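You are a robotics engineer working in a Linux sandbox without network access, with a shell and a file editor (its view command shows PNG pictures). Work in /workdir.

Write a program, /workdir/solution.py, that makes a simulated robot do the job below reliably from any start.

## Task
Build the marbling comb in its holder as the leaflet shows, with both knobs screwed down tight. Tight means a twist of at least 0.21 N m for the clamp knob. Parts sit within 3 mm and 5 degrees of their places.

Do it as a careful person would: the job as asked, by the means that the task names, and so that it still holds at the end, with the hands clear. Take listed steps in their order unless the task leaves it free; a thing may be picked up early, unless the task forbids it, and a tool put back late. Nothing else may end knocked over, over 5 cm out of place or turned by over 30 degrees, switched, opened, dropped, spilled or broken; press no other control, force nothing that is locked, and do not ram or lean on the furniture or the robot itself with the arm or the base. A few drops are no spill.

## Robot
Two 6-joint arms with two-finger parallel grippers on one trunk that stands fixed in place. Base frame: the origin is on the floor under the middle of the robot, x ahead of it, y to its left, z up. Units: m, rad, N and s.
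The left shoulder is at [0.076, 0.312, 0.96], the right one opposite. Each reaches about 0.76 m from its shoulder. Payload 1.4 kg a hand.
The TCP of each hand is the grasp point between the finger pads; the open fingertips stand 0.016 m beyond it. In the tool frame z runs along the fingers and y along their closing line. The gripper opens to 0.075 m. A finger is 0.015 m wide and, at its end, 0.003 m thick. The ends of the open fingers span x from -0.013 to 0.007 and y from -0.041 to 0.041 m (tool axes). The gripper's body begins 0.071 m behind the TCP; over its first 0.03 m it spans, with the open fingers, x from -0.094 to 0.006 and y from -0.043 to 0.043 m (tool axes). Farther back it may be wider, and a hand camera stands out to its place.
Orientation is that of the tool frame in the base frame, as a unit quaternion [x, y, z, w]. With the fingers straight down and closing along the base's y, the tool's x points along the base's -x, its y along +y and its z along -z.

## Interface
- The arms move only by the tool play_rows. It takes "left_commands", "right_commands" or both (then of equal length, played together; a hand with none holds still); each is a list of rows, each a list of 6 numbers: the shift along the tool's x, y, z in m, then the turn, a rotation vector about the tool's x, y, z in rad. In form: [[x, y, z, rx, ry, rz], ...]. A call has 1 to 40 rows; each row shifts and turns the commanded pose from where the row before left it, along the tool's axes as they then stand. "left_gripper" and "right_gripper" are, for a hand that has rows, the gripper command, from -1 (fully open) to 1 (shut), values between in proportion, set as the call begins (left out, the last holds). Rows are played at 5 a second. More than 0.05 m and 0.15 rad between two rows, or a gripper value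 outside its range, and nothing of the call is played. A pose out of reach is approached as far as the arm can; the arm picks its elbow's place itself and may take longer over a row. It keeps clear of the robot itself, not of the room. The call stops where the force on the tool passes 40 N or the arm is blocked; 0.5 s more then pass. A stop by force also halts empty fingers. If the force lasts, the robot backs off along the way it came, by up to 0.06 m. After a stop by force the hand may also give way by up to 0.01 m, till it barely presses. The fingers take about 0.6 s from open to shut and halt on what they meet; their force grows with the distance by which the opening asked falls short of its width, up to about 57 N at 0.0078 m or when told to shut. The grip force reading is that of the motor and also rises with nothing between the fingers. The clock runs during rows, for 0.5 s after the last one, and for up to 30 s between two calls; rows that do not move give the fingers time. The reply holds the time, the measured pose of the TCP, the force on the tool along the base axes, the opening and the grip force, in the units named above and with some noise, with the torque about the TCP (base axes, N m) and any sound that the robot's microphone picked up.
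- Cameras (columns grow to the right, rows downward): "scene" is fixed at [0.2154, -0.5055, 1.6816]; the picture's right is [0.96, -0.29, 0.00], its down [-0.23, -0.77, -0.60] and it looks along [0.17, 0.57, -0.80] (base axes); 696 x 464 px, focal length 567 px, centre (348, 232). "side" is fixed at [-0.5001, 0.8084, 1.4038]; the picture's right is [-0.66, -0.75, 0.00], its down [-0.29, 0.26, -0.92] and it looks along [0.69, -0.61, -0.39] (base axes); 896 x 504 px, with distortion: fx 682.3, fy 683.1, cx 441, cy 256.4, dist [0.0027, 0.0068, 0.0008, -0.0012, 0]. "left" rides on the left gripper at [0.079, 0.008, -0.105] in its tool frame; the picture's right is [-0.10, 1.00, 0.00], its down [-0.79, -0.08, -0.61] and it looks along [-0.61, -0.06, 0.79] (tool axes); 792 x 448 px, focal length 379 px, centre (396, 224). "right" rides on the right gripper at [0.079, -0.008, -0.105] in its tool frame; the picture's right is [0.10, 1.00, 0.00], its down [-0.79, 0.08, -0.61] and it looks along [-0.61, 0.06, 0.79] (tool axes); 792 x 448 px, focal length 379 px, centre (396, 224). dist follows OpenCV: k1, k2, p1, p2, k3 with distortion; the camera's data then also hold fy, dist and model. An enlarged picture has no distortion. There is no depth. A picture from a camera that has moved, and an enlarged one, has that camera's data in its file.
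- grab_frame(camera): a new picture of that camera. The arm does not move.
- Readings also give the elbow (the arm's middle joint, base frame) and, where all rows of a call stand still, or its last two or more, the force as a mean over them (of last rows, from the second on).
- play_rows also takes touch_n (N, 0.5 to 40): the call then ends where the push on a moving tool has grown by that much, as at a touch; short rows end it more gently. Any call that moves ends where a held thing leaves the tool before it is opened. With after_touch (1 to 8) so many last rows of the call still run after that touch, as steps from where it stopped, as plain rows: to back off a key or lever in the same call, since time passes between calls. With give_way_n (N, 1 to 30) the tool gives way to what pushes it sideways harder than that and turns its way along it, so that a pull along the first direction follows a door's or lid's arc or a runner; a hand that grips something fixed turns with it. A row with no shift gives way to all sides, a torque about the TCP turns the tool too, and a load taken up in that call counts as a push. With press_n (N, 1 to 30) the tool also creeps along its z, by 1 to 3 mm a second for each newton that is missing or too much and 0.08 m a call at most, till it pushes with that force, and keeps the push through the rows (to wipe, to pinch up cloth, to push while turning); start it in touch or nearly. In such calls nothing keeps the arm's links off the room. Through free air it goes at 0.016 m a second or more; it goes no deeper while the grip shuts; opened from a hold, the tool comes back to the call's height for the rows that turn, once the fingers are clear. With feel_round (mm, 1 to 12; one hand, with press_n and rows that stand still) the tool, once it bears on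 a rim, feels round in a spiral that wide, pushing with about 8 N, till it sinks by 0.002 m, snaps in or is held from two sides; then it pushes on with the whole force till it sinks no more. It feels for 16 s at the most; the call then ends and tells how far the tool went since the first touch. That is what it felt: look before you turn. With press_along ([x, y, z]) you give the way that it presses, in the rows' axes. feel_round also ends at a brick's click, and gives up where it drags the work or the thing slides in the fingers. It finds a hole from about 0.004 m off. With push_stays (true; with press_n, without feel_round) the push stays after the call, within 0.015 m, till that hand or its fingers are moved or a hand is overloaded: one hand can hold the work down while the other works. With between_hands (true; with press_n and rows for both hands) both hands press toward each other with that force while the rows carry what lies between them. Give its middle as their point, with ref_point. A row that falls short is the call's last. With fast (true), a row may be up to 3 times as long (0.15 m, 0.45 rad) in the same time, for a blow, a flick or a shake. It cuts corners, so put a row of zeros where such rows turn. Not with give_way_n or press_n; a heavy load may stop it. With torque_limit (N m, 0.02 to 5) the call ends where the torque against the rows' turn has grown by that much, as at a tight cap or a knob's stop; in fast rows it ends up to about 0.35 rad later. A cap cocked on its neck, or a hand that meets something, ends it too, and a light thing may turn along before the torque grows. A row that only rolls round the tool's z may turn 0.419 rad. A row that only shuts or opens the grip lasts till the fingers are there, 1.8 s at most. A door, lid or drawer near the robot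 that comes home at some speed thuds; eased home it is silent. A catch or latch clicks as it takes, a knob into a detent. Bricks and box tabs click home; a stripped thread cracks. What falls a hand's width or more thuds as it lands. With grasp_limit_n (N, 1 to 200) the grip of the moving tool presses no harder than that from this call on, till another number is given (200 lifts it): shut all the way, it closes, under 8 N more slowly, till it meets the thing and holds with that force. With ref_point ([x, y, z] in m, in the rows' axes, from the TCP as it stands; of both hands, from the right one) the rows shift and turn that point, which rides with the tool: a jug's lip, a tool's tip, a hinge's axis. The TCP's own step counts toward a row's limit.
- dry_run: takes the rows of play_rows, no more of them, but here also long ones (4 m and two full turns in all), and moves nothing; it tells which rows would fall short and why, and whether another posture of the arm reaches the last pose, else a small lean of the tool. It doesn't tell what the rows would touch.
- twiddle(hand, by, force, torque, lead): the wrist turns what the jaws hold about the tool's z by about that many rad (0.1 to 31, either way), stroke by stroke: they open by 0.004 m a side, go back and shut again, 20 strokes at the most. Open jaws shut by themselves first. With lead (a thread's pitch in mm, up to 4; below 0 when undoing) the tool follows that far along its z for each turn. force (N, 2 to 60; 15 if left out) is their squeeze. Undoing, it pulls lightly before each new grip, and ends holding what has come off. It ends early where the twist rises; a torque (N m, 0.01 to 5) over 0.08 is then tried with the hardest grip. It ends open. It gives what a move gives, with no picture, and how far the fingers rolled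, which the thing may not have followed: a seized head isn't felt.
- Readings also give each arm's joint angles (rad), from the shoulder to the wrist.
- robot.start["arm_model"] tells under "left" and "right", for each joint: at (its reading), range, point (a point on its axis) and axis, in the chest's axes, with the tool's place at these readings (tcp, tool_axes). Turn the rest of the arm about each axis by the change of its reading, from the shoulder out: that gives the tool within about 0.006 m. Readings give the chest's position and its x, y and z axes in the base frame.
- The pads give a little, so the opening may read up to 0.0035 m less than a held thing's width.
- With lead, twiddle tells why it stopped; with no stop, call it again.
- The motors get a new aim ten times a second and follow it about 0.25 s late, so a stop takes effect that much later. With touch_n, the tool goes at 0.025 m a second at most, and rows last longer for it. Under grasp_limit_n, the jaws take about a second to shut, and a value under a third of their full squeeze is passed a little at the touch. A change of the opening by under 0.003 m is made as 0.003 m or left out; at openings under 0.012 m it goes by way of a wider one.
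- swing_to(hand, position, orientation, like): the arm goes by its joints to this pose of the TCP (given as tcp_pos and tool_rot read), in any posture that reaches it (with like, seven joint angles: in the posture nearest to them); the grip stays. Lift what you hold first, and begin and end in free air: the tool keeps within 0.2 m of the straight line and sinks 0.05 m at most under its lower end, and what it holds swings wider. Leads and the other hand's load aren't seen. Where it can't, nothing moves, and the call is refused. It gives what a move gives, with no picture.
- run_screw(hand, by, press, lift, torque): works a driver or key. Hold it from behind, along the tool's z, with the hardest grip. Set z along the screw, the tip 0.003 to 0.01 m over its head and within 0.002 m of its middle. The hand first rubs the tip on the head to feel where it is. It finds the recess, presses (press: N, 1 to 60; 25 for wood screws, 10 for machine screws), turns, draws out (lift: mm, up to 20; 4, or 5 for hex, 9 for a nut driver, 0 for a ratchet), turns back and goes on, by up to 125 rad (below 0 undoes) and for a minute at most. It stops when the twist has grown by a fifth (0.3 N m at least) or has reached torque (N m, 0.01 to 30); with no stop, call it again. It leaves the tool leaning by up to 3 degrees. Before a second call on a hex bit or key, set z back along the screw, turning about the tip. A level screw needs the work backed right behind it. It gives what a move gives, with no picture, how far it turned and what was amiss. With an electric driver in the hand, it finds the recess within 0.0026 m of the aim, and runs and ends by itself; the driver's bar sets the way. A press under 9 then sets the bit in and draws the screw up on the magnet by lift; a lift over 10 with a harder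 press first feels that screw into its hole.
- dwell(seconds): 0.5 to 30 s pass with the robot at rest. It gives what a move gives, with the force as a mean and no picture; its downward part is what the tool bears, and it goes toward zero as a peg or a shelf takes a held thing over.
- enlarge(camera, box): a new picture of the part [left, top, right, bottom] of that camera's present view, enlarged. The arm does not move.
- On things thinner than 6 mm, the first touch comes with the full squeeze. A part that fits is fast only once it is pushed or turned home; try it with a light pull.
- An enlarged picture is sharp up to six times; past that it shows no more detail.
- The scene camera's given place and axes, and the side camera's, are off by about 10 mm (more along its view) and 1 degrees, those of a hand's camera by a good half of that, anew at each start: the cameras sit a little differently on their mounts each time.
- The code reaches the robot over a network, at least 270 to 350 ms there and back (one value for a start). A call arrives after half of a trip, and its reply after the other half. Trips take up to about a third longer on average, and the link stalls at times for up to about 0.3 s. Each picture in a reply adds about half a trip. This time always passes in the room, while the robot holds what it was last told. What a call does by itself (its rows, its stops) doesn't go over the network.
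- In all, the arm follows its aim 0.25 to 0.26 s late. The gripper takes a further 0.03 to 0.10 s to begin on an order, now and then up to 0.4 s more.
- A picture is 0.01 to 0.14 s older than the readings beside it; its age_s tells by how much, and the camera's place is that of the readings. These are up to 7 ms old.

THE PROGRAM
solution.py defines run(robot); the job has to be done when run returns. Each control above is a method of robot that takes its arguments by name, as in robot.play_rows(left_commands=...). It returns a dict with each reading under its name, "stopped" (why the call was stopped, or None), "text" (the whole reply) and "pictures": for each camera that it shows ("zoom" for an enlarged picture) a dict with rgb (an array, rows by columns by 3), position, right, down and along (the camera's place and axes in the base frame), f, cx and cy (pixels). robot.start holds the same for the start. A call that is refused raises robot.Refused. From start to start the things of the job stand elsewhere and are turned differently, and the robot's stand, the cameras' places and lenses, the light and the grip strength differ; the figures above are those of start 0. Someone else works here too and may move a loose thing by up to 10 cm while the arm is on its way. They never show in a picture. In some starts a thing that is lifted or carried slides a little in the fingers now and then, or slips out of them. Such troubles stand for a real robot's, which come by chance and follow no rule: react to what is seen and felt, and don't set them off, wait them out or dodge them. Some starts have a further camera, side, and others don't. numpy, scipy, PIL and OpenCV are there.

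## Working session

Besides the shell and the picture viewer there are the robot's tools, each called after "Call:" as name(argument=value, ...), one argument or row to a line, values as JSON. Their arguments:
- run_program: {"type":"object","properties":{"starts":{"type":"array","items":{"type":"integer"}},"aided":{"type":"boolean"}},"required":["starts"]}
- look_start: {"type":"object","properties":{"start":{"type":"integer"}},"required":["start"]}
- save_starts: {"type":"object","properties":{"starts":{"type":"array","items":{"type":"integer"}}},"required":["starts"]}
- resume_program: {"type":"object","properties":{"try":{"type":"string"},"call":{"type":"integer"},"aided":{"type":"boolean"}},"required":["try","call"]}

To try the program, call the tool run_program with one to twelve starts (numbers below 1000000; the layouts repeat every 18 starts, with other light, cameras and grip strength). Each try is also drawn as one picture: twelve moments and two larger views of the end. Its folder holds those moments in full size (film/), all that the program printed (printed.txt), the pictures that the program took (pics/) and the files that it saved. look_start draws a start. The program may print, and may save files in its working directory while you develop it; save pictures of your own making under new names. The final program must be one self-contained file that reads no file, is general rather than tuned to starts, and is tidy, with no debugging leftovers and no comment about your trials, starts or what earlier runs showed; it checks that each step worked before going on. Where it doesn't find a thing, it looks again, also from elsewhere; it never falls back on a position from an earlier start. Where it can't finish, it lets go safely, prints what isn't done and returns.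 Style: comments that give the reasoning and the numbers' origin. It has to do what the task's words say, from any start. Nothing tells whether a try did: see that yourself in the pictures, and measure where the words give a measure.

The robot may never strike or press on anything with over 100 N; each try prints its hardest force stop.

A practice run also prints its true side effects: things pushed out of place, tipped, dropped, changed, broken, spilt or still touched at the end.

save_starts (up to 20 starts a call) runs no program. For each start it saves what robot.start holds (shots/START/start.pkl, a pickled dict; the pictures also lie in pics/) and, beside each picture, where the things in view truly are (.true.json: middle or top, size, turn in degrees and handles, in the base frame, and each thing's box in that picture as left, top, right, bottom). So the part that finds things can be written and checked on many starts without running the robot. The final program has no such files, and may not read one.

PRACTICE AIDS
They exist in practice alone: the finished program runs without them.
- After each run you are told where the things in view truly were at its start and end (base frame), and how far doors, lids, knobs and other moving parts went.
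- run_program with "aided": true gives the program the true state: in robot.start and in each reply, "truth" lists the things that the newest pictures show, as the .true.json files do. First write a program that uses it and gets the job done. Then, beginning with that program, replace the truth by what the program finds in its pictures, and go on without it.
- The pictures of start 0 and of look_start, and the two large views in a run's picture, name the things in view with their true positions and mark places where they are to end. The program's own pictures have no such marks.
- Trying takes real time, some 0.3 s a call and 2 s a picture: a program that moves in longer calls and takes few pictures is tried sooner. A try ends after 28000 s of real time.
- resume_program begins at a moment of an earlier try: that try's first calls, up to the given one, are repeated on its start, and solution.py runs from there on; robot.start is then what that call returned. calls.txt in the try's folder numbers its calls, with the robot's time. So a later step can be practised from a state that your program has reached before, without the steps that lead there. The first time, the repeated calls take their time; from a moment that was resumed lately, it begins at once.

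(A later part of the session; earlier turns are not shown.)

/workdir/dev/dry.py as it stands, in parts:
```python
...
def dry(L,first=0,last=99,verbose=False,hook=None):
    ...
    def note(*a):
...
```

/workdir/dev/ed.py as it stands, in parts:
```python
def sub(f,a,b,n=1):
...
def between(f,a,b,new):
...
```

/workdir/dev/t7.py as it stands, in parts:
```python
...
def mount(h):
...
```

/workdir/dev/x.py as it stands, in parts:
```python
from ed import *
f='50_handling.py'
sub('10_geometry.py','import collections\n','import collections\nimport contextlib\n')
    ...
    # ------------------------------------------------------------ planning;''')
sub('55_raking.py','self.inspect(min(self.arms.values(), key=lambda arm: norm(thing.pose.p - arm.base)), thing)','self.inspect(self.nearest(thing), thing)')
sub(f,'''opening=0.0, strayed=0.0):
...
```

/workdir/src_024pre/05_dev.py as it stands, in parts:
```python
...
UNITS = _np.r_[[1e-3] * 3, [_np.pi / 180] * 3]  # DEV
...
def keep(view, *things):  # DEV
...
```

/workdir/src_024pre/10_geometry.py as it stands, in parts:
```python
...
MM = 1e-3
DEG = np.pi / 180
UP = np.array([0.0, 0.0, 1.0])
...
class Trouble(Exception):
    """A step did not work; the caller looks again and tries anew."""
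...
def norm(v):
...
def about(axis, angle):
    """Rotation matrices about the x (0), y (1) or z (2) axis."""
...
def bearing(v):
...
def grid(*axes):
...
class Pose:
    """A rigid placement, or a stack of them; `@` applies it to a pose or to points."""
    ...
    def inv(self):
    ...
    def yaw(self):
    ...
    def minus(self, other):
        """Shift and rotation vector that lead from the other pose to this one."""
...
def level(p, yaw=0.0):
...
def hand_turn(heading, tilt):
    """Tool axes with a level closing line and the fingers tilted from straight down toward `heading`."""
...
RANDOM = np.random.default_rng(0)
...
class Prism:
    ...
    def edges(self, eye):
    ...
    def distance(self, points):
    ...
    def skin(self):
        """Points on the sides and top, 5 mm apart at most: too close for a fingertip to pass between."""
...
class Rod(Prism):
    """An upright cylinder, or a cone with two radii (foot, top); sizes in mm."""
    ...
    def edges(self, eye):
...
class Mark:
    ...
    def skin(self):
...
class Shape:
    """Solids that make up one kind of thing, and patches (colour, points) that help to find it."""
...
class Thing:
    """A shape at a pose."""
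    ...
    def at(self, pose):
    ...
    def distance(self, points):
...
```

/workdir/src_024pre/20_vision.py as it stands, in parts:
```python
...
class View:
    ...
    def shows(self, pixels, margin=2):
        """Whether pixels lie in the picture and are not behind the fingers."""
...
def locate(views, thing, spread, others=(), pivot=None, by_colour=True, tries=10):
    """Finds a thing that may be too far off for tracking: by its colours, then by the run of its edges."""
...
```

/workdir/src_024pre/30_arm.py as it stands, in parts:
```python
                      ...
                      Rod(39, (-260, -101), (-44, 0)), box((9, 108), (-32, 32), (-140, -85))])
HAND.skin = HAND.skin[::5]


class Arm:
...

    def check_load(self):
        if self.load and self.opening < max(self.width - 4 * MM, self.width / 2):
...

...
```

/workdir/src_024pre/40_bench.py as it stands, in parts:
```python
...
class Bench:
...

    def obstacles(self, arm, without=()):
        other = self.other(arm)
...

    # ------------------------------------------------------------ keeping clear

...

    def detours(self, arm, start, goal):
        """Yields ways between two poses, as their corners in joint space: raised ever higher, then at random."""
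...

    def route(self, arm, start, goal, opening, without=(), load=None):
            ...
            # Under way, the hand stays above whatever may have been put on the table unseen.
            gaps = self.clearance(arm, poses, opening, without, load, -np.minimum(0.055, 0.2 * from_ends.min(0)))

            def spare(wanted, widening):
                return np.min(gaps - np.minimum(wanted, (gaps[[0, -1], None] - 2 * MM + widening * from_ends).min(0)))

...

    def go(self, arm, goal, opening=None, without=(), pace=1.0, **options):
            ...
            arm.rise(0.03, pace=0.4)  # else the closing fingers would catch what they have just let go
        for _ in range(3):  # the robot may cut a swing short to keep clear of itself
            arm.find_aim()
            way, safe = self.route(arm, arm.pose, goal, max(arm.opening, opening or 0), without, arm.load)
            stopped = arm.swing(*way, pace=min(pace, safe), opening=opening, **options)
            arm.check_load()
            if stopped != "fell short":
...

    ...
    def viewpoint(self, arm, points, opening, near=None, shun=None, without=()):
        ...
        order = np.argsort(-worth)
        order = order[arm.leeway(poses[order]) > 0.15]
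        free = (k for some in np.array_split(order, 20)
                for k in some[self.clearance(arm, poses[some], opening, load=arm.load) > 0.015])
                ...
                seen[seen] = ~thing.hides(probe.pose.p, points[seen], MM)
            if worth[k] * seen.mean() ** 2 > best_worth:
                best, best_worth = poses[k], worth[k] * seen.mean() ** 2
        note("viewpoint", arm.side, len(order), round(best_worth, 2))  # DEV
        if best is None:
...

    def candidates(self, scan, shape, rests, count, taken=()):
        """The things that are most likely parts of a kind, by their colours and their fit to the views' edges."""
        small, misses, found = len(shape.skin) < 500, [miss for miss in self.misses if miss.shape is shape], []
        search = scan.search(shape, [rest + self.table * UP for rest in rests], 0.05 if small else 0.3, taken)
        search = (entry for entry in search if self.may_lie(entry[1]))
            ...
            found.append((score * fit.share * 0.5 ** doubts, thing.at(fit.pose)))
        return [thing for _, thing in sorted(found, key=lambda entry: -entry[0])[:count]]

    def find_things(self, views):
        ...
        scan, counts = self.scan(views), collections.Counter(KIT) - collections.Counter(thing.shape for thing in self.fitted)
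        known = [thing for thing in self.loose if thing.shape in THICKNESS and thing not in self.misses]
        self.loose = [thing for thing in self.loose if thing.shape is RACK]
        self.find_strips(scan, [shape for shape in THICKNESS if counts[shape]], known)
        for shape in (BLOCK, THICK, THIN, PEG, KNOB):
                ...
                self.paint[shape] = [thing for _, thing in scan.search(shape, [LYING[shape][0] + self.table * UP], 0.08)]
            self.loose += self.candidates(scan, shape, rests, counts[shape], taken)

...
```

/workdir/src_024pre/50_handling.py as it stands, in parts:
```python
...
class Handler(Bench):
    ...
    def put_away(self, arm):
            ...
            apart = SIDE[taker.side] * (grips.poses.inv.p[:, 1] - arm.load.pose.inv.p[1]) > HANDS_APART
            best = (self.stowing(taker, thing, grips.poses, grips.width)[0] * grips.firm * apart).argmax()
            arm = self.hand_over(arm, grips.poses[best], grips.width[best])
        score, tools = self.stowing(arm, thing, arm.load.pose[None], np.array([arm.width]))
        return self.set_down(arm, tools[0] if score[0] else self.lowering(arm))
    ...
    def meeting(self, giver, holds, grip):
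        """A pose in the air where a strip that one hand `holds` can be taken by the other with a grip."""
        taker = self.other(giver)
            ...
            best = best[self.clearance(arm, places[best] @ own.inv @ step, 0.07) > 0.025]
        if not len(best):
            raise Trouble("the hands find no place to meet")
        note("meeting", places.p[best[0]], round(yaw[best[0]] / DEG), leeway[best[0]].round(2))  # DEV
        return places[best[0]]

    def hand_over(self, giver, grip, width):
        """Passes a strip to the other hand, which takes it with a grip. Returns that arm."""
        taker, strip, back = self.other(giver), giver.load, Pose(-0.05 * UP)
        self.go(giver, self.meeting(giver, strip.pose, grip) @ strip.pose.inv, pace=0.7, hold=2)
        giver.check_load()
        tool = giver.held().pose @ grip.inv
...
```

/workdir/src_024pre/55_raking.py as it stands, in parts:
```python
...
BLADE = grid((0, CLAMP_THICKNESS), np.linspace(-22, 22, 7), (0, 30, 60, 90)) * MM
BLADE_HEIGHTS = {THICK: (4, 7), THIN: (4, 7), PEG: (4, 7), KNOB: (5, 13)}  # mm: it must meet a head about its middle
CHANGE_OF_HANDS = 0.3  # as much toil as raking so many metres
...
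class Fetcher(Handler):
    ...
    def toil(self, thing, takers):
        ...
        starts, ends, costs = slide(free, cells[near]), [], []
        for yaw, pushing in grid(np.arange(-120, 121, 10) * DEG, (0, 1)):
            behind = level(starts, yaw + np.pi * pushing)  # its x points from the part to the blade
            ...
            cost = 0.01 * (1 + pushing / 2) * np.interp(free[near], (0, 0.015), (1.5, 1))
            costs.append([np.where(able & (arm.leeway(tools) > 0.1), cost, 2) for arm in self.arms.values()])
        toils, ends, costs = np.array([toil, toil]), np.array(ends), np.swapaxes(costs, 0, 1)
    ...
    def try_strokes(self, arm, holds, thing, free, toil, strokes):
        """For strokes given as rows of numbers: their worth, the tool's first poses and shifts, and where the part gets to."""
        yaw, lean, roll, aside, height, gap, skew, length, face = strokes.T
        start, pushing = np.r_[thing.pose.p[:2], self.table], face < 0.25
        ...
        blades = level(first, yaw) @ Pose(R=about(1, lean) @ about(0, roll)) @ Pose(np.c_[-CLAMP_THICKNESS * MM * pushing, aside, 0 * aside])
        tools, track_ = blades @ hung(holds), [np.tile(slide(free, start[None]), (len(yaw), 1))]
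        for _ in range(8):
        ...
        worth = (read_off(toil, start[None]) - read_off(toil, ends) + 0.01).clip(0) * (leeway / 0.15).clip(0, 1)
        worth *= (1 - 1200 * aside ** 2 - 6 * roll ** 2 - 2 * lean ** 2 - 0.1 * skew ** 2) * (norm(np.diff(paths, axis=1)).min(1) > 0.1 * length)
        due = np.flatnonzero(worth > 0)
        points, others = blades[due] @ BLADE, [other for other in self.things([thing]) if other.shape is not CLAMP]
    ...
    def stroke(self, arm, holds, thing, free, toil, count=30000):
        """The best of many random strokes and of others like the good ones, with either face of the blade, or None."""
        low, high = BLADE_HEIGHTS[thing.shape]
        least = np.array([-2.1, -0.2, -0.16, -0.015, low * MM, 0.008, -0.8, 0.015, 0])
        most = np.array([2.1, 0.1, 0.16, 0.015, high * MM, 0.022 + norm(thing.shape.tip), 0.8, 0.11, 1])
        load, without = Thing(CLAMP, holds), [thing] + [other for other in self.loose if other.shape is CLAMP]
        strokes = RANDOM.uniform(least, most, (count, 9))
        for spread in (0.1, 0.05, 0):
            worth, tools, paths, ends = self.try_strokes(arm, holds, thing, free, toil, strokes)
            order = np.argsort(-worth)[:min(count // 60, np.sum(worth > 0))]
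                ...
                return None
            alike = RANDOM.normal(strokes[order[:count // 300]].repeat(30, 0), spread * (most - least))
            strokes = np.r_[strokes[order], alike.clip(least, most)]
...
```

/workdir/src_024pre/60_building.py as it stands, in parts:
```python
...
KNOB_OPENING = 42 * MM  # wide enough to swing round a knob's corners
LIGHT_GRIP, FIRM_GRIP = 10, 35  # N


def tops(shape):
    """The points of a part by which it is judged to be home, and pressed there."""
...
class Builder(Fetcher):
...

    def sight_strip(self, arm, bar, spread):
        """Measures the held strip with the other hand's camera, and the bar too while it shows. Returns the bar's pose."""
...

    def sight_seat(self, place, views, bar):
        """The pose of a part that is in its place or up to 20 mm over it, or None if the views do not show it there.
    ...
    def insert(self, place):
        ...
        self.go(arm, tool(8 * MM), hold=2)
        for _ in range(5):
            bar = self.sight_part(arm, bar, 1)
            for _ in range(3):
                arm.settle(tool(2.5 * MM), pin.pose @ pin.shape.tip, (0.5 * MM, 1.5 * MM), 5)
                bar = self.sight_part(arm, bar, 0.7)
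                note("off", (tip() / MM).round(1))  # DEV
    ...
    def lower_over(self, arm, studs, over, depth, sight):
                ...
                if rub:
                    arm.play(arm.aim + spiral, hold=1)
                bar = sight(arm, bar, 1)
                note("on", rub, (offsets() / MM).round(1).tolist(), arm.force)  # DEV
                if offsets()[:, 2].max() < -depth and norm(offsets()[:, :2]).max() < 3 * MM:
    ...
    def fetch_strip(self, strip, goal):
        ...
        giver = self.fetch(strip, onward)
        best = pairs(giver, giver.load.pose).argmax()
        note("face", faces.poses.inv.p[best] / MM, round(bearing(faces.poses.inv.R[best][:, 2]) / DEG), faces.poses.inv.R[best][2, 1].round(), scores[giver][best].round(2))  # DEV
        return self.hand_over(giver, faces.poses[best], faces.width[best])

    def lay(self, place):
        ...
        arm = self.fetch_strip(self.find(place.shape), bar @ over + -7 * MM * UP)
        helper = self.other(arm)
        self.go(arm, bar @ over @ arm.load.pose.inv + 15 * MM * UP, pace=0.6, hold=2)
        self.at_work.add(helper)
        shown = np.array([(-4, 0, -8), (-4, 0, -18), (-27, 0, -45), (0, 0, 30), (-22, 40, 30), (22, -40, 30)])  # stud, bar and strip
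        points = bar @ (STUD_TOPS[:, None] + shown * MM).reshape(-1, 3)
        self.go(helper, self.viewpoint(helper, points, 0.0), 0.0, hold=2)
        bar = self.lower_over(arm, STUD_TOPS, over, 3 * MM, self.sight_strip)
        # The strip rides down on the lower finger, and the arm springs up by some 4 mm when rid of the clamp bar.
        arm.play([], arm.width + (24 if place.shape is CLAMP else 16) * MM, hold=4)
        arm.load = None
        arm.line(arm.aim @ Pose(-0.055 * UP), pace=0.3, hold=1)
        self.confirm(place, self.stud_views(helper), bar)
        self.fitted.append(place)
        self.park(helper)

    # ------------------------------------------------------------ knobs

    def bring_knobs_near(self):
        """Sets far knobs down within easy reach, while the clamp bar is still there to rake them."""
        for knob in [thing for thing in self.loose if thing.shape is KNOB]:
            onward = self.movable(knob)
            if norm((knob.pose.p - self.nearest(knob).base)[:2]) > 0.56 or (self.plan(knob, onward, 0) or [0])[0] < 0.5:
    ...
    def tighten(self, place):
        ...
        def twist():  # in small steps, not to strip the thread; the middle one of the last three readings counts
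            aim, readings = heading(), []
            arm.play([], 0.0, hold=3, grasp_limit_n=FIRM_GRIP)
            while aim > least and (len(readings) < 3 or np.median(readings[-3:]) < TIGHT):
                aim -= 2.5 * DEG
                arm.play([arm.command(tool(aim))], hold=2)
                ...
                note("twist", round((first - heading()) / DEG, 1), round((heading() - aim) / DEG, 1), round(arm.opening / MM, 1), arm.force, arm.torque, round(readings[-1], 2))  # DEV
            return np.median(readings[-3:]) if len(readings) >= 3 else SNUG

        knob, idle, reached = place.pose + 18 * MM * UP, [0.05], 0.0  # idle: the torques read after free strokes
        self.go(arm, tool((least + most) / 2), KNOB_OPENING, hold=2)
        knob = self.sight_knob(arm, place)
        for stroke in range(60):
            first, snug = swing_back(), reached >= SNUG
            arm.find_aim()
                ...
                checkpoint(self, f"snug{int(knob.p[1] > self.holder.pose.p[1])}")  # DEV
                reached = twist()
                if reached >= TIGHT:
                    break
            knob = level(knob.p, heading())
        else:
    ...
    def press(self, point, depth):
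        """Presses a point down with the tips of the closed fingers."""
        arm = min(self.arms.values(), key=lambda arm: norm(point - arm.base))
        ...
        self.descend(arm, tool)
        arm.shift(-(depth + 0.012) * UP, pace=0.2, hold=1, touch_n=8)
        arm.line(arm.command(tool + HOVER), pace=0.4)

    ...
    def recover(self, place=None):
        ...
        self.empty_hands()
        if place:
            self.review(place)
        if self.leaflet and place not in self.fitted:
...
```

```bash
cd /workdir/dev; cat > p1.py <<'E'
from ed import *
# ---- A: the other arm
sub('30_arm.py','''HAND.skin = HAND.skin[::5]
''','''LINKS = [Shape("link", [Rod(50, (0, length / MM))]) for length in (UPPER_ARM, FOREARM, WRIST_LINK)]
for limb in [HAND] + LINKS:
    limb.skin = limb.skin[::5]
''')
sub('30_arm.py','''    def check_load(self):''','''    def body(self):
        """The arm's links and its hand, as things."""
        q = self.joints(self.pose)
        poses = Pose(np.vstack([self.base, link_ends(self.side, q)[:2]]), about(2, q[0]) @ about(1, np.cumsum(q[1:4])))
        return [Thing(link, poses[k]) for k, link in enumerate(LINKS)] + [Thing(HAND, self.pose)]

    def check_load(self):''')
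between('40_bench.py','    def obstacles(self','    # ------------------------------------------------------------ keeping clear','''    def company(self, arm):
        """The other arm's links and hand, unless that arm waits at its side or will do so."""
        return self.other(arm).body() if len(self.at_work) > 1 else []

    def obstacles(self, arm, without=()):
        other, company = self.other(arm), self.company(arm)
        return self.things(without) + company + ([other.held()] if company and other.load else [])

''')
sub('40_bench.py','''    def detours(self''','''    def elbow_room(self, arm, poses):
        """For a stack of tool poses: how much nearer to the other arm the robot would let this one come.

        It keeps the middle line of each arm, from the elbow to the fingers and the camera, 65 mm from the other arm.
        """
        corners = np.concatenate([link_ends(arm.side, arm.joints(poses)), poses @ np.array([-0.02 * UP, arm.mount.p])], 1)
        line = np.concatenate(np.linspace(corners[:, :-1], corners[:, 1:], 4), 1)
        return np.min([np.ones(len(line))] + [thing.distance(line).min(-1) for thing in self.company(arm)], 0) - 0.065

    def detours(self''')
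sub('40_bench.py','''            gaps = self.clearance(arm, poses, opening, without, load, -np.minimum(0.055, 0.2 * from_ends.min(0)))
''','''            floor = -np.minimum(0.055, 0.2 * from_ends.min(0))
            gaps = np.array([self.clearance(arm, poses, opening, without, load, floor), self.elbow_room(arm, poses)])
''')
sub('40_bench.py','(gaps[[0, -1], None] - 2 * MM + widening * from_ends).min(0)))','(gaps[:, [0, -1], None] - 2 * MM + widening * from_ends).min(1)))')
sub('40_bench.py','''        order = order[arm.leeway(poses[order]) > 0.15]
''','''        order = order[(arm.leeway(poses[order]) > 0.15) & (self.elbow_room(arm, poses[order]) > 0.025)]
''')
sub('40_bench.py','''            if worth[k] * seen.mean() ** 2 > best_worth:
                best, best_worth = poses[k], worth[k] * seen.mean() ** 2
''','''            value = worth[k] * max(seen.mean(), 0.01) ** 2  # a part may be thought hidden because it is not where it is thought
            if value > best_worth:
                best, best_worth = poses[k], value
''')
# ---- strips
between('60_building.py','    def sight_strip(self','    def sight_seat(self','''    def watch(self, helper, shun=None):
        """Brings a hand to where its camera sees both studs, the bar round them and a strip above."""
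        shown = np.array([(-4, 0, -8), (-4, 0, -18), (-27, 0, -45), (0, 0, 30), (-22, 40, 30), (22, -40, 30)])
        points = self.holder.pose @ (STUD_TOPS[:, None] + shown * MM).reshape(-1, 3)
        self.at_work.add(helper)
        self.go(helper, self.viewpoint(helper, points, 0.0, shun=shun), 0.0, hold=2)

    def fit_strip(self, views, held, body, spread):
        """The best fit of a held strip. With only one of its ends found, three quarters of the outline still fit."""
        fits = []
        for doubt in (spread, 3, 5, 3):
            guess = held.at(max(fits, key=lambda fit: fit.count).pose) if len(fits) == 3 else held
            fits.append(locate(views, guess, doubt * in_own_axes(held.pose, [1.5, 1.5, 0.7, 0.4, 0.7, 0.7]), body, by_colour=False, tries=6))
            note("in hand", round(fits[-1].share, 2), fits[-1].count, ((held.pose.inv @ fits[-1].pose).minus(Pose()) / UNITS).round(1))  # DEV
            if fits[-1].share > 0.88:
                break
        for view in views:  # DEV
            keep(view, held.at(max(fits, key=lambda fit: fit.share).pose))  # DEV
        return max(fits, key=lambda fit: fit.share)

    def sight_strip(self, arm, bar, spread):
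        """Measures the held strip with the other hand's camera, and the bar too while it shows. Returns the bar's pose."""
        helper = self.other(arm)
        for attempt in range(3):
            arm.check_load()
            if attempt:
                self.watch(helper, shun=helper.pose @ helper.mount.p)
            views = [helper.look(stud - 0.008 * UP, 0.18) for stud in self.holder.pose @ STUD_TOPS]
            fit = self.fit_strip(views, arm.held(), arm.body(), spread)
            if fit.share > 0.72:
                arm.load.pose = arm.pose.inv @ fit.pose
                high = (bar.inv @ fit.pose.p)[2] - THICKNESS[arm.load.shape] > (STUD_HEIGHT + 6) * MM
                return self.sight_bar(views, bar, bar.p, [arm.held()] + arm.body()) if high else bar
        raise Trouble(f"a {arm.load.shape.name} is not in the hand as it should be")

''')
sub('60_building.py','''                if rub:
                    arm.play(arm.aim + spiral, hold=1)
''','''                if rub:
                    miss = (offsets().mean(0) * [1, 1, 0]).clip(-2 * MM, 2 * MM)
                    arm.play(arm.aim + (spiral - bar.R @ miss), hold=1)
''')
between('60_building.py','        helper = self.other(arm)\n        self.go(arm, bar @ over @','    # ------------------------------------------------------------ knobs','''        self.go(arm, bar @ over @ arm.load.pose.inv + 15 * MM * UP, pace=0.6, hold=2)
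        self.watch(self.other(arm))
        bar = self.lower_over(arm, STUD_TOPS, over, 3 * MM, self.sight_strip)
        self.park(self.other(arm))
        # A stud widens 11 mm down, and a strip that is off its middle gets caught there.
        depth = (bar @ over.p - arm.held().pose.p)[2]
        arm.line(arm.command(arm.pose + (depth - 17 * MM) * UP), pace=0.07)
        arm.play(arm.aim + 3 * MM * WIGGLE, hold=1)
        note("deep", ((bar.inv @ arm.held().pose @ (over.inv @ STUD_TOPS) - STUD_TOPS) / MM).round(1).tolist(), arm.force)  # DEV
        # The strip rides down on the lower finger, and the arm springs up by some 4 mm when rid of the clamp bar.
        arm.play([], arm.width + (16 if place.shape is CLAMP else 10) * MM, hold=4)
        arm.load, clear = None, arm.aim @ Pose(-0.055 * UP)
        for _ in range(3):
            if not arm.line(clear, pace=0.3, hold=1):
                break
        self.review(place)
        if place not in self.fitted:
            raise Trouble(f"a {place.shape.name} is not seen on the studs")

''')
sub('60_building.py','''LIGHT_GRIP, FIRM_GRIP = 10, 35  # N
''','''LIGHT_GRIP, FIRM_GRIP = 10, 35  # N
# Level shifts to and fro, in turn along x and y. Unlike a circle, they draw a hole's middle over what is in it.
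WIGGLE = np.vstack([np.outer(np.sin(np.arange(1, 9) * np.pi / 4), np.eye(3)[axis]) for axis in (0, 1, 0)])
''')
sub('60_building.py','''        arm.shift(-(depth + 0.012) * UP, pace=0.2, hold=1, touch_n=8)
''','''        arm.shift(-0.012 * UP, pace=0.2)  # 8 mm beyond the touch makes about 4 N
        arm.play(arm.aim + 7 * MM * WIGGLE, hold=1)
        note("wiggled", ((arm.pose.p - tool.p) / MM).round(1), arm.force)  # DEV
        arm.line(arm.command(tool + -(depth + 0.012) * UP), pace=0.2, hold=1, touch_n=8)
''')
sub('60_building.py','''"""Presses a point down with the tips of the closed fingers."""''','''"""Works a point down with the tips of the closed fingers."""''')
sub('60_building.py','''        for _ in range(3):
            seen = self.sight_seat(place, [self.view_of(self.nearest(place), place)], self.holder.pose)
            if seen is None:
                return
''','''        for _ in range(5):
            seen = self.sight_seat(place, [self.view_of(self.nearest(place), place)], self.holder.pose)
            if seen is None:
                return
''')
# ---- hand-over: any grip for which the hands can meet
sub('60_building.py','''        best = pairs(giver, giver.load.pose).argmax()
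        note("face", faces.poses.inv.p[best] / MM, round(bearing(faces.poses.inv.R[best][:, 2]) / DEG), faces.poses.inv.R[best][2, 1].round(), scores[giver][best].round(2))  # DEV
        return self.hand_over(giver, faces.poses[best], faces.width[best])
''','''        return self.hand_over(giver, faces, pairs(giver, giver.load.pose))
''')
sub('50_handling.py','''            best = (self.stowing(taker, thing, grips.poses, grips.width)[0] * grips.firm * apart).argmax()
            arm = self.hand_over(arm, grips.poses[best], grips.width[best])
''','''            arm = self.hand_over(arm, grips, (self.stowing(taker, thing, grips.poses, grips.width)[0] + 0.01) * grips.firm * apart)
''')
sub('50_handling.py','''"""A pose in the air where a strip that one hand `holds` can be taken by the other with a grip."""''','''"""A pose in the air where a strip that one hand `holds` can be taken by the other with a grip, or None."""''')
sub('50_handling.py','''        if not len(best):
            raise Trouble("the hands find no place to meet")
        note("meeting", places.p[best[0]], round(yaw[best[0]] / DEG), leeway[best[0]].round(2))  # DEV
        return places[best[0]]

    def hand_over(self, giver, grip, width):
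        """Passes a strip to the other hand, which takes it with a grip. Returns that arm."""
        taker, strip, back = self.other(giver), giver.load, Pose(-0.05 * UP)
        self.go(giver, self.meeting(giver, strip.pose, grip) @ strip.pose.inv, pace=0.7, hold=2)
''','''        note("meeting", *([places.p[best[0]], round(yaw[best[0]] / DEG), leeway[best[0]].round(2)] if len(best) else []))  # DEV
        return places[best[0]] if len(best) else None

    def hand_over(self, giver, grips, scores):
        """Passes a strip to the other hand, which takes it with the best of the grips that it can. Returns that arm."""
        taker, strip, back = self.other(giver), giver.load, Pose(-0.05 * UP)
        for best in np.argsort(-scores)[:min(20, np.count_nonzero(scores))]:
            grip, width = grips.poses[best], grips.width[best]
            place = self.meeting(giver, strip.pose, grip)
            if place:
                break
        else:
            raise Trouble("the hands find no place to meet")
        note("face", grip.inv.p / MM, round(bearing(grip.inv.R[:, 2]) / DEG), grip.inv.R[2, 1].round(), scores[best].round(2))  # DEV
        self.go(giver, place @ strip.pose.inv, pace=0.7, hold=2)
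''')
sub('50_handling.py','''            if place:
                break''','''            if place is not None:
                break''')
# ---- knobs: tight in two grips running
sub('60_building.py','''        knob, idle, reached = place.pose + 18 * MM * UP, [0.05], 0.0  # idle: the torques read after free strokes
''','''        knob, idle, reached = place.pose + 18 * MM * UP, [0.05], [0.0]  # the torques after free strokes, and after hard ones
''')
sub('60_building.py','first, snug = swing_back(), reached >= SNUG','first, snug = swing_back(), reached[-1] >= SNUG')
sub('60_building.py','''                reached = twist()
                if reached >= TIGHT:
                    break
''','''                reached.append(twist())
                if min(reached[-2:]) >= TIGHT:  # in two grips running, as a knob can also catch for a moment
                    break
''')
sub('60_building.py','''            while aim > least and (len(readings) < 3 or np.median(readings[-3:]) < TIGHT):
''','''            while aim > least and np.median(readings[-3:]) < TIGHT:
''')
sub('60_building.py','aim, readings = heading(), []','aim, readings = heading(), [SNUG] * 3')
sub('60_building.py','return np.median(readings[-3:]) if len(readings) >= 3 else SNUG','return np.median(readings[-3:])')
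# ---- raking with all four sides of the blade
sub('55_raking.py','''BLADE_HEIGHTS =''','''# Its four sides: the way that each one faces, its middle, half its width, the blade's depth behind it, and the toil of
# pushing with it. A part soon slips off a narrow side, but only those get along the leaflet's foot in its middle.
FACING = np.array([180, 0, 90, -90]) * DEG
MIDDLES = np.array([(0, 0, 0), (12, 0, 0), (6, 22, 0), (6, -22, 0)]) * MM
HALF_WIDTHS, DEPTHS, TOILS = np.array([22, 22, 6, 6]) * MM, np.array([12, 12, 44, 44]) * MM, np.array([1, 1.5, 2.5, 2.5])
BLADE_HEIGHTS =''')
between('55_raking.py','        for yaw, pushing in grid(','            costs.append(','''        for yaw, side in itertools.product(np.arange(-120, 121, 10) * DEG, range(4)):
            behind = level(starts, yaw + FACING[side] + np.pi)  # its x points from the part to the blade
            ends.append(slide(free, starts - 0.01 * behind.R[..., 0]))
            blade = grid(girth + np.linspace(0, DEPTHS[side] + 8 * MM, 3), np.linspace(-1, 1, 5) * HALF_WIDTHS[side], [0])
            room = [read_off(np.min(higher, 0), behind @ (blade + [0, y * HALF_WIDTHS[side], 0])).min(-1) for y in (-0.6, 0, 0.6)]
            able = (np.max(room, 0) > 3 * MM) & (norm(ends[-1] - starts) > 8 * MM)  # pushed more squarely into a wall, it jams
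            tools = Pose(behind @ np.array([girth, 0, 0]) - about(2, yaw) @ MIDDLES[side] + 0.22 * UP, hand_turn(yaw, 90 * DEG))
            cost = 0.01 * TOILS[side] * np.interp(free[near], (0, 0.015), (1.5, 1))
''')
between('55_raking.py','        yaw, lean, roll, aside, height, gap, skew, length, face = strokes.T','        tools, track_ =','''        yaw, lean, roll, aside, height, gap, skew, length, side = strokes.T
        start, side = np.r_[thing.pose.p[:2], self.table], side.astype(int)
        way, run_up = (about(2, yaw + FACING[side] + by)[..., 0] for by in (0, skew))  # it may come at the part aslant
        first = start - way * GIRTH[thing.shape] - run_up * gap[:, None] + np.outer(height, UP)
        touch = MIDDLES[side] + about(2, FACING[side])[..., 1] * (aside * HALF_WIDTHS[side])[:, None]
        blades = level(first, yaw) @ Pose(R=about(1, lean) @ about(0, roll)) @ Pose(-touch)
''')
sub('55_raking.py','''        worth *= (1 - 1200 * aside ** 2 - 6 * roll ** 2 - 2 * lean ** 2 - 0.1 * skew ** 2) * (norm(np.diff(paths, axis=1)).min(1) > 0.1 * length)
''','''        worth *= (1 - 0.6 * aside ** 2 - 6 * roll ** 2 - 2 * lean ** 2 - 0.1 * skew ** 2) / TOILS[side]
        worth *= norm(np.diff(paths, axis=1)).min(1) > 0.1 * length
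''')
sub('55_raking.py','with either face of the blade, or None','with any side of the blade, or None')
sub('55_raking.py','[-2.1, -0.2, -0.16, -0.015, low * MM, 0.008, -0.8, 0.015, 0]','[-2.1, -0.2, -0.16, -0.68, low * MM, 0.008, -0.8, 0.015, 0]')
sub('55_raking.py','[2.1, 0.1, 0.16, 0.015, high * MM, 0.022 + norm(thing.shape.tip), 0.8, 0.11, 1]','[2.1, 0.1, 0.16, 0.68, high * MM, 0.022 + norm(thing.shape.tip), 0.8, 0.11, 3.99]')
sub('55_raking.py','''        strokes = RANDOM.uniform(least, most, (count, 9))
''','''        strokes = RANDOM.uniform(least, most, (count, 9))
        strokes[:count // 3, -1] = 0  # the near side is the one most wanted
''')
sub('55_raking.py','strokes[order[:count // 300]].repeat(30, 0), spread * (most - least))','strokes[order[:count // 300]].repeat(30, 0), spread * (most - least) * (np.arange(9) < 8))')
# ---- keep what is known
sub('40_bench.py','''    def candidates(self, scan, shape, rests, count, taken=()):
        """The things that are most likely parts of a kind, by their colours and their fit to the views' edges."""
        small, misses, found = len(shape.skin) < 500, [miss for miss in self.misses if miss.shape is shape], []
''','''    def candidates(self, scan, shape, rests, count, taken=(), known=()):
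        """The things that are most likely parts of a kind, by their colours and their fit to the views' edges.

        A `known` part that these views hardly show, as behind the holder, still counts for more than a splash of paint.
        """
        small, misses, found = len(shape.skin) < 500, [miss for miss in self.misses if miss.shape is shape], []
''')
sub('40_bench.py','''        return [thing for _, thing in sorted(found''','''        for old in (old for old in known if old.shape is shape):
            again = [entry for entry in found if norm(entry[1].pose.p - old.pose.p) < 0.015]
            found = [entry for entry in found if entry not in again] + [max(again + [(0.12, old)], key=lambda entry: entry[0])]
        return [thing for _, thing in sorted(found''')
sub('40_bench.py','''        known = [thing for thing in self.loose if thing.shape in THICKNESS and thing not in self.misses]
''','''        known = [thing for thing in self.loose if thing not in self.misses]
''')
sub('40_bench.py','[shape for shape in THICKNESS if counts[shape]], known)','[shape for shape in THICKNESS if counts[shape]], [old for old in known if old.shape in THICKNESS])')
sub('40_bench.py','self.candidates(scan, shape, rests, counts[shape], taken)','self.candidates(scan, shape, rests, counts[shape], taken, known)')
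E
python p1.py && cd .. && python build.py lib && cat dev/dry.py dev/all.sh dev/e20.py; grep -h "^candidate" runs/023_start*/log.txt | awk '{k=$2; if($3 ~ /^[a-z]/){k=$2" "$3; s=$4*$5}else s=$3*$4; b=int(s*20); h[k" "b/20]++} END{for(k in h) print k, h[k]}' | sort | awk '{printf "%s; ", $0} END{print ""}'
```

```text
"""whole job on a kinematic stand-in, with beliefs taken as true"""
from sv import *
import sol,traceback,os
def dry(L,first=0,last=99,verbose=False,hook=None):
    b,V=work(L); out=[]; st=dict(clock=0,calls=0,strokes=0,worst=(1,''),lee=(1,''),ctx='',looks=0)
    class Rob:
        class Refused(Exception): pass
        def play_rows(s,**k):
            h=[h for h in SIDE if h+'_commands' in k][0]; a=b.arms[h]; rows=np.array(k[h+'_commands']); r=dict(a.reply)
            assert len(rows)<=40 and norm(rows[:,:3]).max()<=.05 and norm(rows[:,3:]).max()<=.15,rows
            T=a.read; P=[]
            for row in rows: T=T@Pose(row[:3],turn(row[3:])); P.append(T)
            P=Pose([p.p for p in P],[p.R for p in P]); q=inverse(h,P); true=forward(h,q+a.offsets)
            if h+'_gripper' in k: r[h+'_opening']=(1-k[h+'_gripper'])*.0375
            who=[f.name for f in traceback.extract_stack() if f.name not in('play','line','swing','shift','play_rows')][-2:]
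            lee=a.leeway(true).min(); st['lee']=min(st['lee'],(round(float(lee),2),who,st['ctx']))
            if 'grasp' not in who:
                gap=b.clearance(a,true,max(r[h+'_opening'],a.width if a.load else 0)).min(); st['worst']=min(st['worst'],(round(float(gap),4),who,st['ctx']))
                if gap<0.001 and verbose: print('GAP',round(gap/MM,1),who,st['ctx'])
            r[h+'_tcp_pos']=T.p; r[h+'_tool_rot']=Rotation.from_matrix(T.R.copy()).as_quat(); r['stopped']=None; r['text']=''
            st['clock']+=.2*len(rows)+.9; st['calls']+=1; r['clock']=st['clock']
            if 'torque_limit' in k:
                st['strokes']+=1
                if st['strokes']%3==0: r['stopped']='torque'; T=P[0]; r[h+'_tcp_pos']=T.p; r[h+'_tool_rot']=Rotation.from_matrix(T.R.copy()).as_quat()
            r[h+'_torque']=[0,0,1.0 if "twist" in who and st['strokes'] and st["strokes"]%3==0 and len(rows)==3 else 0]
            return r
    for a in b.arms.values():
        a.robot=Rob(); a.read=a.aim=a.command(spot(a.side,0.28,0.43,0.98,10,12)); a.opening=0.0
        a.reply=dict(a.reply,**{a.side+'_opening':0.0})
    def look(a,at=None,width=None): st['clock']+=.6; st['looks']+=1; v=a.foresee(); v.number=0; return v
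    def grasp(s,arm,shape,width,squeeze): arm.play([],width-.5*MM,hold=3); arm.width=arm.opening
    def inspect(s,arm,thing,near=None,opening=0.0,strayed=0.0):
        if strayed:
            for _ in range(50):
                thing.pose=Pose(st['end']+RANDOM.normal(size=3)*[1,1,0]*(.004 if thing.shape is KNOB else .012)*(_<49),about(2,RANDOM.uniform(-1,1))@thing.pose.R)
                if min(o.distance(thing.pose@thing.shape.skin).min() for o in s.things([thing]))>0: break
        real(s,arm,thing,near,opening,strayed)
    def stroke(s,*a,**k):
        r=realstroke(s,*a,**k)
        if r: st['end']=r.end
        return r
    def note(*a):
        if a[0]=='STEP': st['ctx']=f'{a[1]}'
        if verbose and a[0] in('viewpoint','PLAN','STROKE','ROOM','STEP','TROUBLE','face','meeting','toil'): print(*a)
        if a[0]=='PLAN' and (a[3]<.5 or a[-1] is not None): out.append(f'{st["ctx"]}:{a[1][:5]}{a[2][0]}{a[3]}'+('>' if a[-1] is not None else ''))
        if a[0]=='STROKE': out.append(f'~{a[1][0]}{a[2]}')
        if a[0]=='ROOM': out.append(f'T{a[2]}:{a[4]-a[3]}')
        if a[0]=='TROUBLE':
            out.append(f'!!{st["ctx"]} {a[1]} '+'/'.join(f.name for f in traceback.extract_tb(a[1].__traceback__)[1:])); st['b']=b
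            if os.environ.get('STOP'): pickle.dump(dict(arms={h:(x.read,x.aim,x.opening,x.load and (x.load.shape.name,x.load.pose),x.width) for h,x in b.arms.items()},loose=[(t.shape.name,t.pose) for t in b.loose],fitted=[(t.shape.name,t.pose) for t in b.fitted],at_work=[x.side for x in b.at_work]),open(f'/workdir/v/stop{L}.pkl','wb')); raise SystemError
    real,realstroke=Handler.inspect,Fetcher.stroke
    sol.note=note; sol.keep=lambda *a:0; sol.checkpoint=lambda *a:0; Arm.look=look; Builder.grasp=grasp; Builder.inspect=inspect; Builder.stroke=stroke
    sol.locate=lambda views,thing,*a,**k:Fit(thing.pose,1.,100,1.,None); sol.colour_match=lambda v,p,*a,**k:np.ones(p.p.shape[:-1]) if p.p.ndim>1 else 1.0; sol.anneal=lambda f,s,*a,**k:(np.zeros(len(s)),0)
    b.survey=lambda:0; b.find_things=lambda v:0; sol.FIRST[0]=first
    places=list(PLACES0)
    for shape,at in places[:first]:
        b.loose.remove(b.find(shape)); b.fitted.append(Thing(shape,b.holder.pose@Pose(np.array(at)*MM)))
    sol.PLACES=places[:last]; t0=time.time()
    if hook: hook(b,st)
    try: left=b.build(); b.withdraw()
    except SystemError: left='stopped'
    except Exception: left=traceback.format_exc()[-700:]
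    print(L,left or 'ok',f'{st["clock"]:.0f}s {st["calls"]}c {st["looks"]}v cpu{time.time()-t0:.0f}',' '.join(out),'GAP',st['worst'],'LEE',st['lee'],flush=True)
    return b
PLACES0=list(PLACES)
if __name__=='__main__':
    import os
    sol.print=lambda *a:0
    for L in map(int,sys.argv[1:]): dry(L,int(os.environ.get('F',0)),int(os.environ.get('T',99)),bool(os.environ.get('VV')))

def reload(L):
    b,V=work(L); d=pickle.load(open(f'/workdir/v/stop{L}.pkl','rb')); S={x.name:x for x in vars(sol).values() if isinstance(x,Shape)}; T=lambda t:t and Thing(S[t[0]],t[1])
    for h,(r,aim,o,l,w) in d['arms'].items(): a=b.arms[h]; a.read,a.aim,a.opening,a.load,a.width=r,aim,o,T(l),w
    b.loose=list(map(T,d['loose'])); b.fitted=list(map(T,d['fitted'])); b.at_work={b.arms[h] for h in d['at_work']}
    return b
#!/bin/bash
cd /workdir/dev; (OMP_NUM_THREADS=1 python $1 0 1 2 3 4 5 6 7 8 > o1.txt 2>&1 &  OMP_NUM_THREADS=1 python $1 9 10 11 12 13 14 15 16 17 > o2.txt 2>&1; wait); cat o1.txt o2.txt
FIRST[0], OVER[0], LIMIT[0] = 13, 1.1, 1400
guide peg 0 15; guide peg 0.05 2; guide peg 0.1 6; guide peg 0.15 11; guide peg 0.2 7; guide peg 0.25 5; guide peg 0.35 1; knob 0.05 13; knob 0.1 17; knob 0.15 8; knob 0.2 11; knob 0.25 4; knob 0.3 10; knob 0.35 17; knob 0.4 14; knob 0.45 12; knob 0.5 6; knob 0.55 6; knob 0.6 2; knob 0.65 1; knob 0.7 1; pin block 0.1 3; pin block 0.3 2; pin block 0.35 11; pin block 0.4 16; pin block 0.45 17; pin block 0.5 16; pin block 0.55 10; pin block 0.6 6; pin block 0.65 3; pin block 0.7 2; strip 0.05 4; strip 0.1 7; strip 0.15 1; strip 0.2 4; strip 0.25 5; strip 0.3 9; strip 0.35 12; strip 0.4 17; strip 0.45 9; strip 0.5 6; strip 0.55 1; strip 0.6 2; thick pin 0.05 6; thick pin 0.15 1; thick pin 0.2 1; thick pin 0.25 4; thick pin 0.3 18; thick pin 0.35 21;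 thick pin 0.4 24; thick pin 0.45 5; thick pin 0.5 2; thin pin 0.05 3; thin pin 0.1 2; thin pin 0.2 1; thin pin 0.25 10; thin pin 0.3 26; thin pin 0.35 23; thin pin 0.4 22; thin pin 0.45 9; 
```

```bash
cd /workdir/dev; time F=13 ./all.sh dry.py | cut -c1-330
```

```text
Still running in the background as job /tmp/bash_jobs.1000/4faa52b1af42 (pid 647).
```

```bash
cat /tmp/bash_jobs.1000/4faa52b1af42/stdout /tmp/bash_jobs.1000/4faa52b1af42/stderr
```

```text
0 ok 508s 190c 54v cpu55 14:clampl0.39> 14:clampl0.39 ~l0.072 14:guidel0.34> 16:clampr0.33 T45:137 T50:136 GAP (-0.0077, ['fetch_strip', 'hand_over'], '16') LEE (-0.0, ['park', 'go'], '16')
1 ok 473s 188c 54v cpu35 14:guidel0.71> ~l0.12 16:clampl0.36 T55:93 T45:96 GAP (-0.0073, ['fetch_strip', 'hand_over'], '16') LEE (0.0, ['park', 'go'], '15')
2 ok 496s 194c 55v cpu54 ~r0.105 ~r0.121 14:guider0.55> 15:knobr0.41 16:clampr0.36 T45:139 T45:96 GAP (-0.0077, ['fetch_strip', 'hand_over'], '16') LEE (0.15, ['fetch_strip', 'hand_over'], '15')
3 ok 522s 213c 58v cpu39 13:guider0.67> 14:guidel0.62> ~l0.12 16:clampl0.37 T50:93 T45:96 GAP (-0.0073, ['fetch_strip', 'hand_over'], '16') LEE (0.0, ['park', 'go'], '16')
4 ok 372s 143c 46v cpu28 16:clampr0.36 T45:139 T45:99 GAP (-0.0077, ['fetch_strip', 'hand_over'], '16') LEE (-0.0, ['park', 'go'], '16')
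5 ok 441s 168c 50v cpu28 13:guider0.65> 14:guidel0.64> 16:clampr0.36 T50:139 T55:137 GAP (-0.0077, ['fetch_strip', 'hand_over'], '16') LEE (0.09, ['persist', 'lay'], '16')
6 ok 571s 226c 61v cpu140 ~r0.111 13:guider0.64> 14:guider0.17> ~r0.155 ~r0.099 16:clampl0.37 T45:93 T45:93 GAP (-0.0073, ['fetch_strip', 'hand_over'], '16') LEE (-0.0, ['park', 'go'], '16')
7 ok 475s 183c 52v cpu35 13:guider0.65> 16:clampl0.36 T55:136 T45:137 GAP (-0.0073, ['fetch_strip', 'hand_over'], '16') LEE (0.04, ['park', 'go'], '16')
8 ok 529s 215c 58v cpu118 13:clampl0.51> ~r0.115 13:guider0.32> 14:guidel0.65> 16:clampl0.36 T45:96 T45:137 GAP (-0.0073, ['fetch_strip', 'hand_over'], '16') LEE (0.0, ['park', 'go'], '16')
9 ok 581s 230c 61v cpu62 ~l0.119 ~l0.105 14:guidel0.65> 15:clampr0.31 ~r0.072 16:clampr0.37 T60:93 T45:93 GAP (-0.0033, ['fetch_strip', 'hand_over'], '15') LEE (0.14, ['fetch_strip', 'hand_over'], '15')
10 ok 524s 213c 58v cpu37 13:guider0.65> 14:guidel0.67> ~r0.121 16:clampl0.3 T65:93 T75:93 GAP (-0.0069, ['fetch_strip', 'hand_over'], '16') LEE (0.14, ['park', 'go'], '15')
11 ok 599s 235c 62v cpu154 13:guider0.6> ~r0.127 ~r0.107 ~r0.087 ~r0.072 16:clampr0.36 T45:136 T45:96 GAP (-0.0077, ['fetch_strip', 'hand_over'], '16') LEE (0.0, ['park', 'go'], '16')
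12 ok 508s 207c 56v cpu24 14:guidel0.66> 16:clampr0.35> 16:clampl0.36 T55:93 18:knobl0.45> T80:93 GAP (-0.0076, ['fetch_strip', 'hand_over'], '16') LEE (0.09, ['park', 'go'], '15')
13 ok 580s 233c 61v cpu130 14:guidel0.44> ~r0.149 ~r0.145 ~r0.113 ~r0.092 16:clampr0.36 T45:96 18:knobr0.78> T60:93 GAP (-0.0077, ['fetch_strip', 'hand_over'], '16') LEE (0.0, ['park', 'go'], '16')
14 ok 640s 255c 65v cpu173 13:clampr0.38 ~r0.063 ~r0.036 ~r0.035 13:guider0.64> 14:guidel0.42> 15:clampl0.42 ~l0.142 ~l0.047 16:clampl0.37 T45:93 T55:93 GAP (-0.0072, ['fetch_strip', 'hand_over'], '16') LEE (0.01, ['park', 'go'], '15')
15 ok 374s 143c 46v cpu24 16:clampl0.37 T45:93 T50:93 GAP (-0.0073, ['fetch_strip', 'hand_over'], '16') LEE (0.01, ['park', 'go'], '16')
16 ok 567s 223c 59v cpu122 13:guider0.29> 15:clampr0.43 ~r0.1 ~r0.141 ~r0.073 ~r0.036 16:clampr0.37 T45:93 T45:93 GAP (-0.0077, ['fetch_strip', 'hand_over'], '16') LEE (0.0, ['hand_over', 'go'], '15')
17 ok 508s 201c 56v cpu56 13:guider0.65> ~r0.12 15:knobl0.29 16:clampl0.37 T45:93 T45:93 GAP (-0.0073, ['fetch_strip', 'hand_over'], '16') LEE (0.0, ['park', 'go'], '16')

real	13m3.738s
user	21m40.115s
sys	0m1.763s
```

```bash
cd /workdir/dev; cat > t61.py <<'E'
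from dry import *
sol.print=lambda *a:0
shape={'p':PEG,'k':KNOB}[sys.argv[2]]; x,y,yaw=map(float,sys.argv[3:6])
def hook(b,st):
    H=b.holder.pose; t=min((t for t in b.loose if t.shape is shape),key=lambda t:-(H.inv@t.pose.p)[0])
    foot=(H.inv@b.leaflet.pose.p)/MM; print('leaflet',foot.round(),'holder',H.p.round(3))
    t.pose=Pose(np.r_[(H@(np.array([foot[0]-x,y,0])*MM))[:2],t.pose.p[2]],about(2,yaw*DEG-t.pose.yaw)@t.pose.R)
dry(int(sys.argv[1]),13 if shape is PEG else 15,15 if shape is PEG else 16,True,hook)
E
(OMP_NUM_THREADS=1 python t61.py 14 p 7 -24 -88 > o1.txt 2>&1 & OMP_NUM_THREADS=1 python t61.py 14 k 14 10 0 > o2.txt 2>&1; wait); grep -hE "leaflet|STROKE|toil|TROUBLE|ok|Error" o1.txt o2.txt | cut -c1-200
```

```text
leaflet [112.   0. -67.] holder [ 0.624 -0.057  0.81 ]
toil [1.  0.7]
STROKE right 0.08 [72. 27.  8.] [  17. -128.    0.] 23 0.035 to [ 104. -126.]
STROKE right 0.04 [ 87. -76.   6.] [ -26. -121.    0.] -18 0.06 to [  52. -227.]
STROKE right 0.035 [ 123. -259.    6.] [-79.  35.   0.] -4 0.09 to [  36. -220.]
STROKE right 0.042 [  72. -193.    9.] [-76. -30.   0.] 4 0.09 to [ -13. -234.]
STROKE right 0.036 [   8. -294.    8.] [-74.  86.   0.] 48 0.035 to [ -82. -181.]
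STROKE right 0.016 [ -77. -161.    5.] [-40. -45.   0.] 47 0.06 to [-134. -201.]
14 ok 240s 94c 23v cpu109 ~r0.08 ~r0.04 ~r0.035 ~r0.042 ~r0.036 ~r0.016 14:guidel0.42> GAP (0.0033, ['descend', 'settle'], '14') LEE (0.12, ['view_of', 'go'], '13')
leaflet [112.   0. -67.] holder [ 0.624 -0.057  0.81 ]
toil [0.73 0.57]
STROKE right 0.079 [91. 60.  9.] [   1. -122.    0.] -1 0.035 to [  92. -100.]
STROKE right 0.06 [ 93. -35.  13.] [ -12. -140.    0.] -7 0.035 to [  77. -213.]
STROKE right 0.113 [ 100. -238.    9.] [-118.    8.    0.] -10 0.09 to [ -33. -216.]
14 ok 220s 85c 19v cpu109 15:clampr0.48 ~r0.079 ~r0.06 ~r0.113 GAP (-0.0002, ['persist', 'lay'], '15') LEE (0.09, ['view_of', 'go'], '15')
```

```bash
cd /workdir/dev; cat > p1.py <<'E'
from ed import *
sub('55_raking.py','''        worth *= norm(np.diff(paths, axis=1)).min(1) > 0.1 * length
''','''        guided = (side < 2) | (length < 0.04) | (read_off(free, np.array(track_[2:])).max(0) < 3 * MM)
        worth *= guided & (norm(np.diff(paths, axis=1)).min(1) > 0.1 * length)
''')
sub('55_raking.py','''pushing with it. A part soon slips off a narrow side, but only those get along the leaflet's foot in its middle.''','''pushing with it. Away from a wall a part soon slips off a narrow side, but only those get along the leaflet's foot.''')
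E
python p1.py; cd ..; python build.py lib; cd dev; (OMP_NUM_THREADS=1 python t61.py 14 p 7 -24 -88 > o1.txt 2>&1 & OMP_NUM_THREADS=1 F=13 T=15 VV=1 python dry.py 14 > o2.txt 2>&1; wait); grep -hE "leaflet|STROKE|toil|TROUBLE|ok|Error" o1.txt o2.txt | cut -c1-200
```

```text
leaflet [112.   0. -67.] holder [ 0.624 -0.057  0.81 ]
toil [1.  0.7]
STROKE right 0.082 [58. 28.  7.] [  31. -126.    0.] 25 0.035 to [ 104. -124.]
STROKE right 0.029 [ 68. -80.   8.] [  19. -106.    0.] 30 0.035 to [ 105. -211.]
STROKE right 0.012 [ 86. -92.   7.] [  7. -98.   0.] -1 0.035 to [  96. -222.]
STROKE right 0.056 [ 121. -240.    6.] [-71.  14.   0.] -15 0.09 to [  43. -218.]
STROKE right 0.035 [  80. -245.    8.] [-93.  13.   0.] 57 0.06 to [ -35. -209.]
STROKE right 0.029 [ -16. -264.    7.] [-39.  43.   0.] 55 0.035 to [ -74. -195.]
14 ok 258s 106c 25v cpu99 ~r0.082 ~r0.029 ~r0.012 ~r0.056 ~r0.035 ~r0.029 13:guider0.62> 14:guidel0.42> GAP (0.0033, ['descend', 'settle'], '14') LEE (0.12, ['view_of', 'go'], '13')
toil [0.75 0.45]
STROKE right 0.026 [ 64. -15.   7.] [ 11. -58.   0.] 6 0.035 to [  82. -103.]
STROKE right 0.032 [ 73. -31.   6.] [ -5. -73.   0.] 66 0.035 to [  66. -114.]
STROKE right 0.075 [ 80. -80.   6.] [-11. -99.   0.] 60 0.09 to [  48. -178.]
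STROKE right 0.029 [  75. -127.    6.] [ -8. -71.   0.] 58 0.09 to [  48. -198.]
STROKE right 0.033 [  90. -212.    7.] [-40. -18.   0.] 35 0.09 to [  34. -223.]
STROKE right 0.034 [  78. -206.    8.] [-86. -16.   0.] 3 0.09 to [ -17. -227.]
14 ok 271s 106c 25v cpu93 13:clampr0.2 ~r0.026 ~r0.032 ~r0.075 ~r0.029 ~r0.033 ~r0.034 13:guider0.51> 14:guidel0.42> GAP (0.0033, ['descend', 'settle'], '14') LEE (0.06, ['view_of', 'go'], '13')
```

```bash
cd /workdir; cp solution.py solution_023.py; printf 'FIRST[0], LIMIT[0] = 13, 1500\nPLACES = PLACES[:17]\n' > dev/e20.py; python build.py dev/e20.py; rm -rf src_024pre; cp -r src src_024
```

```text
(no output)
```

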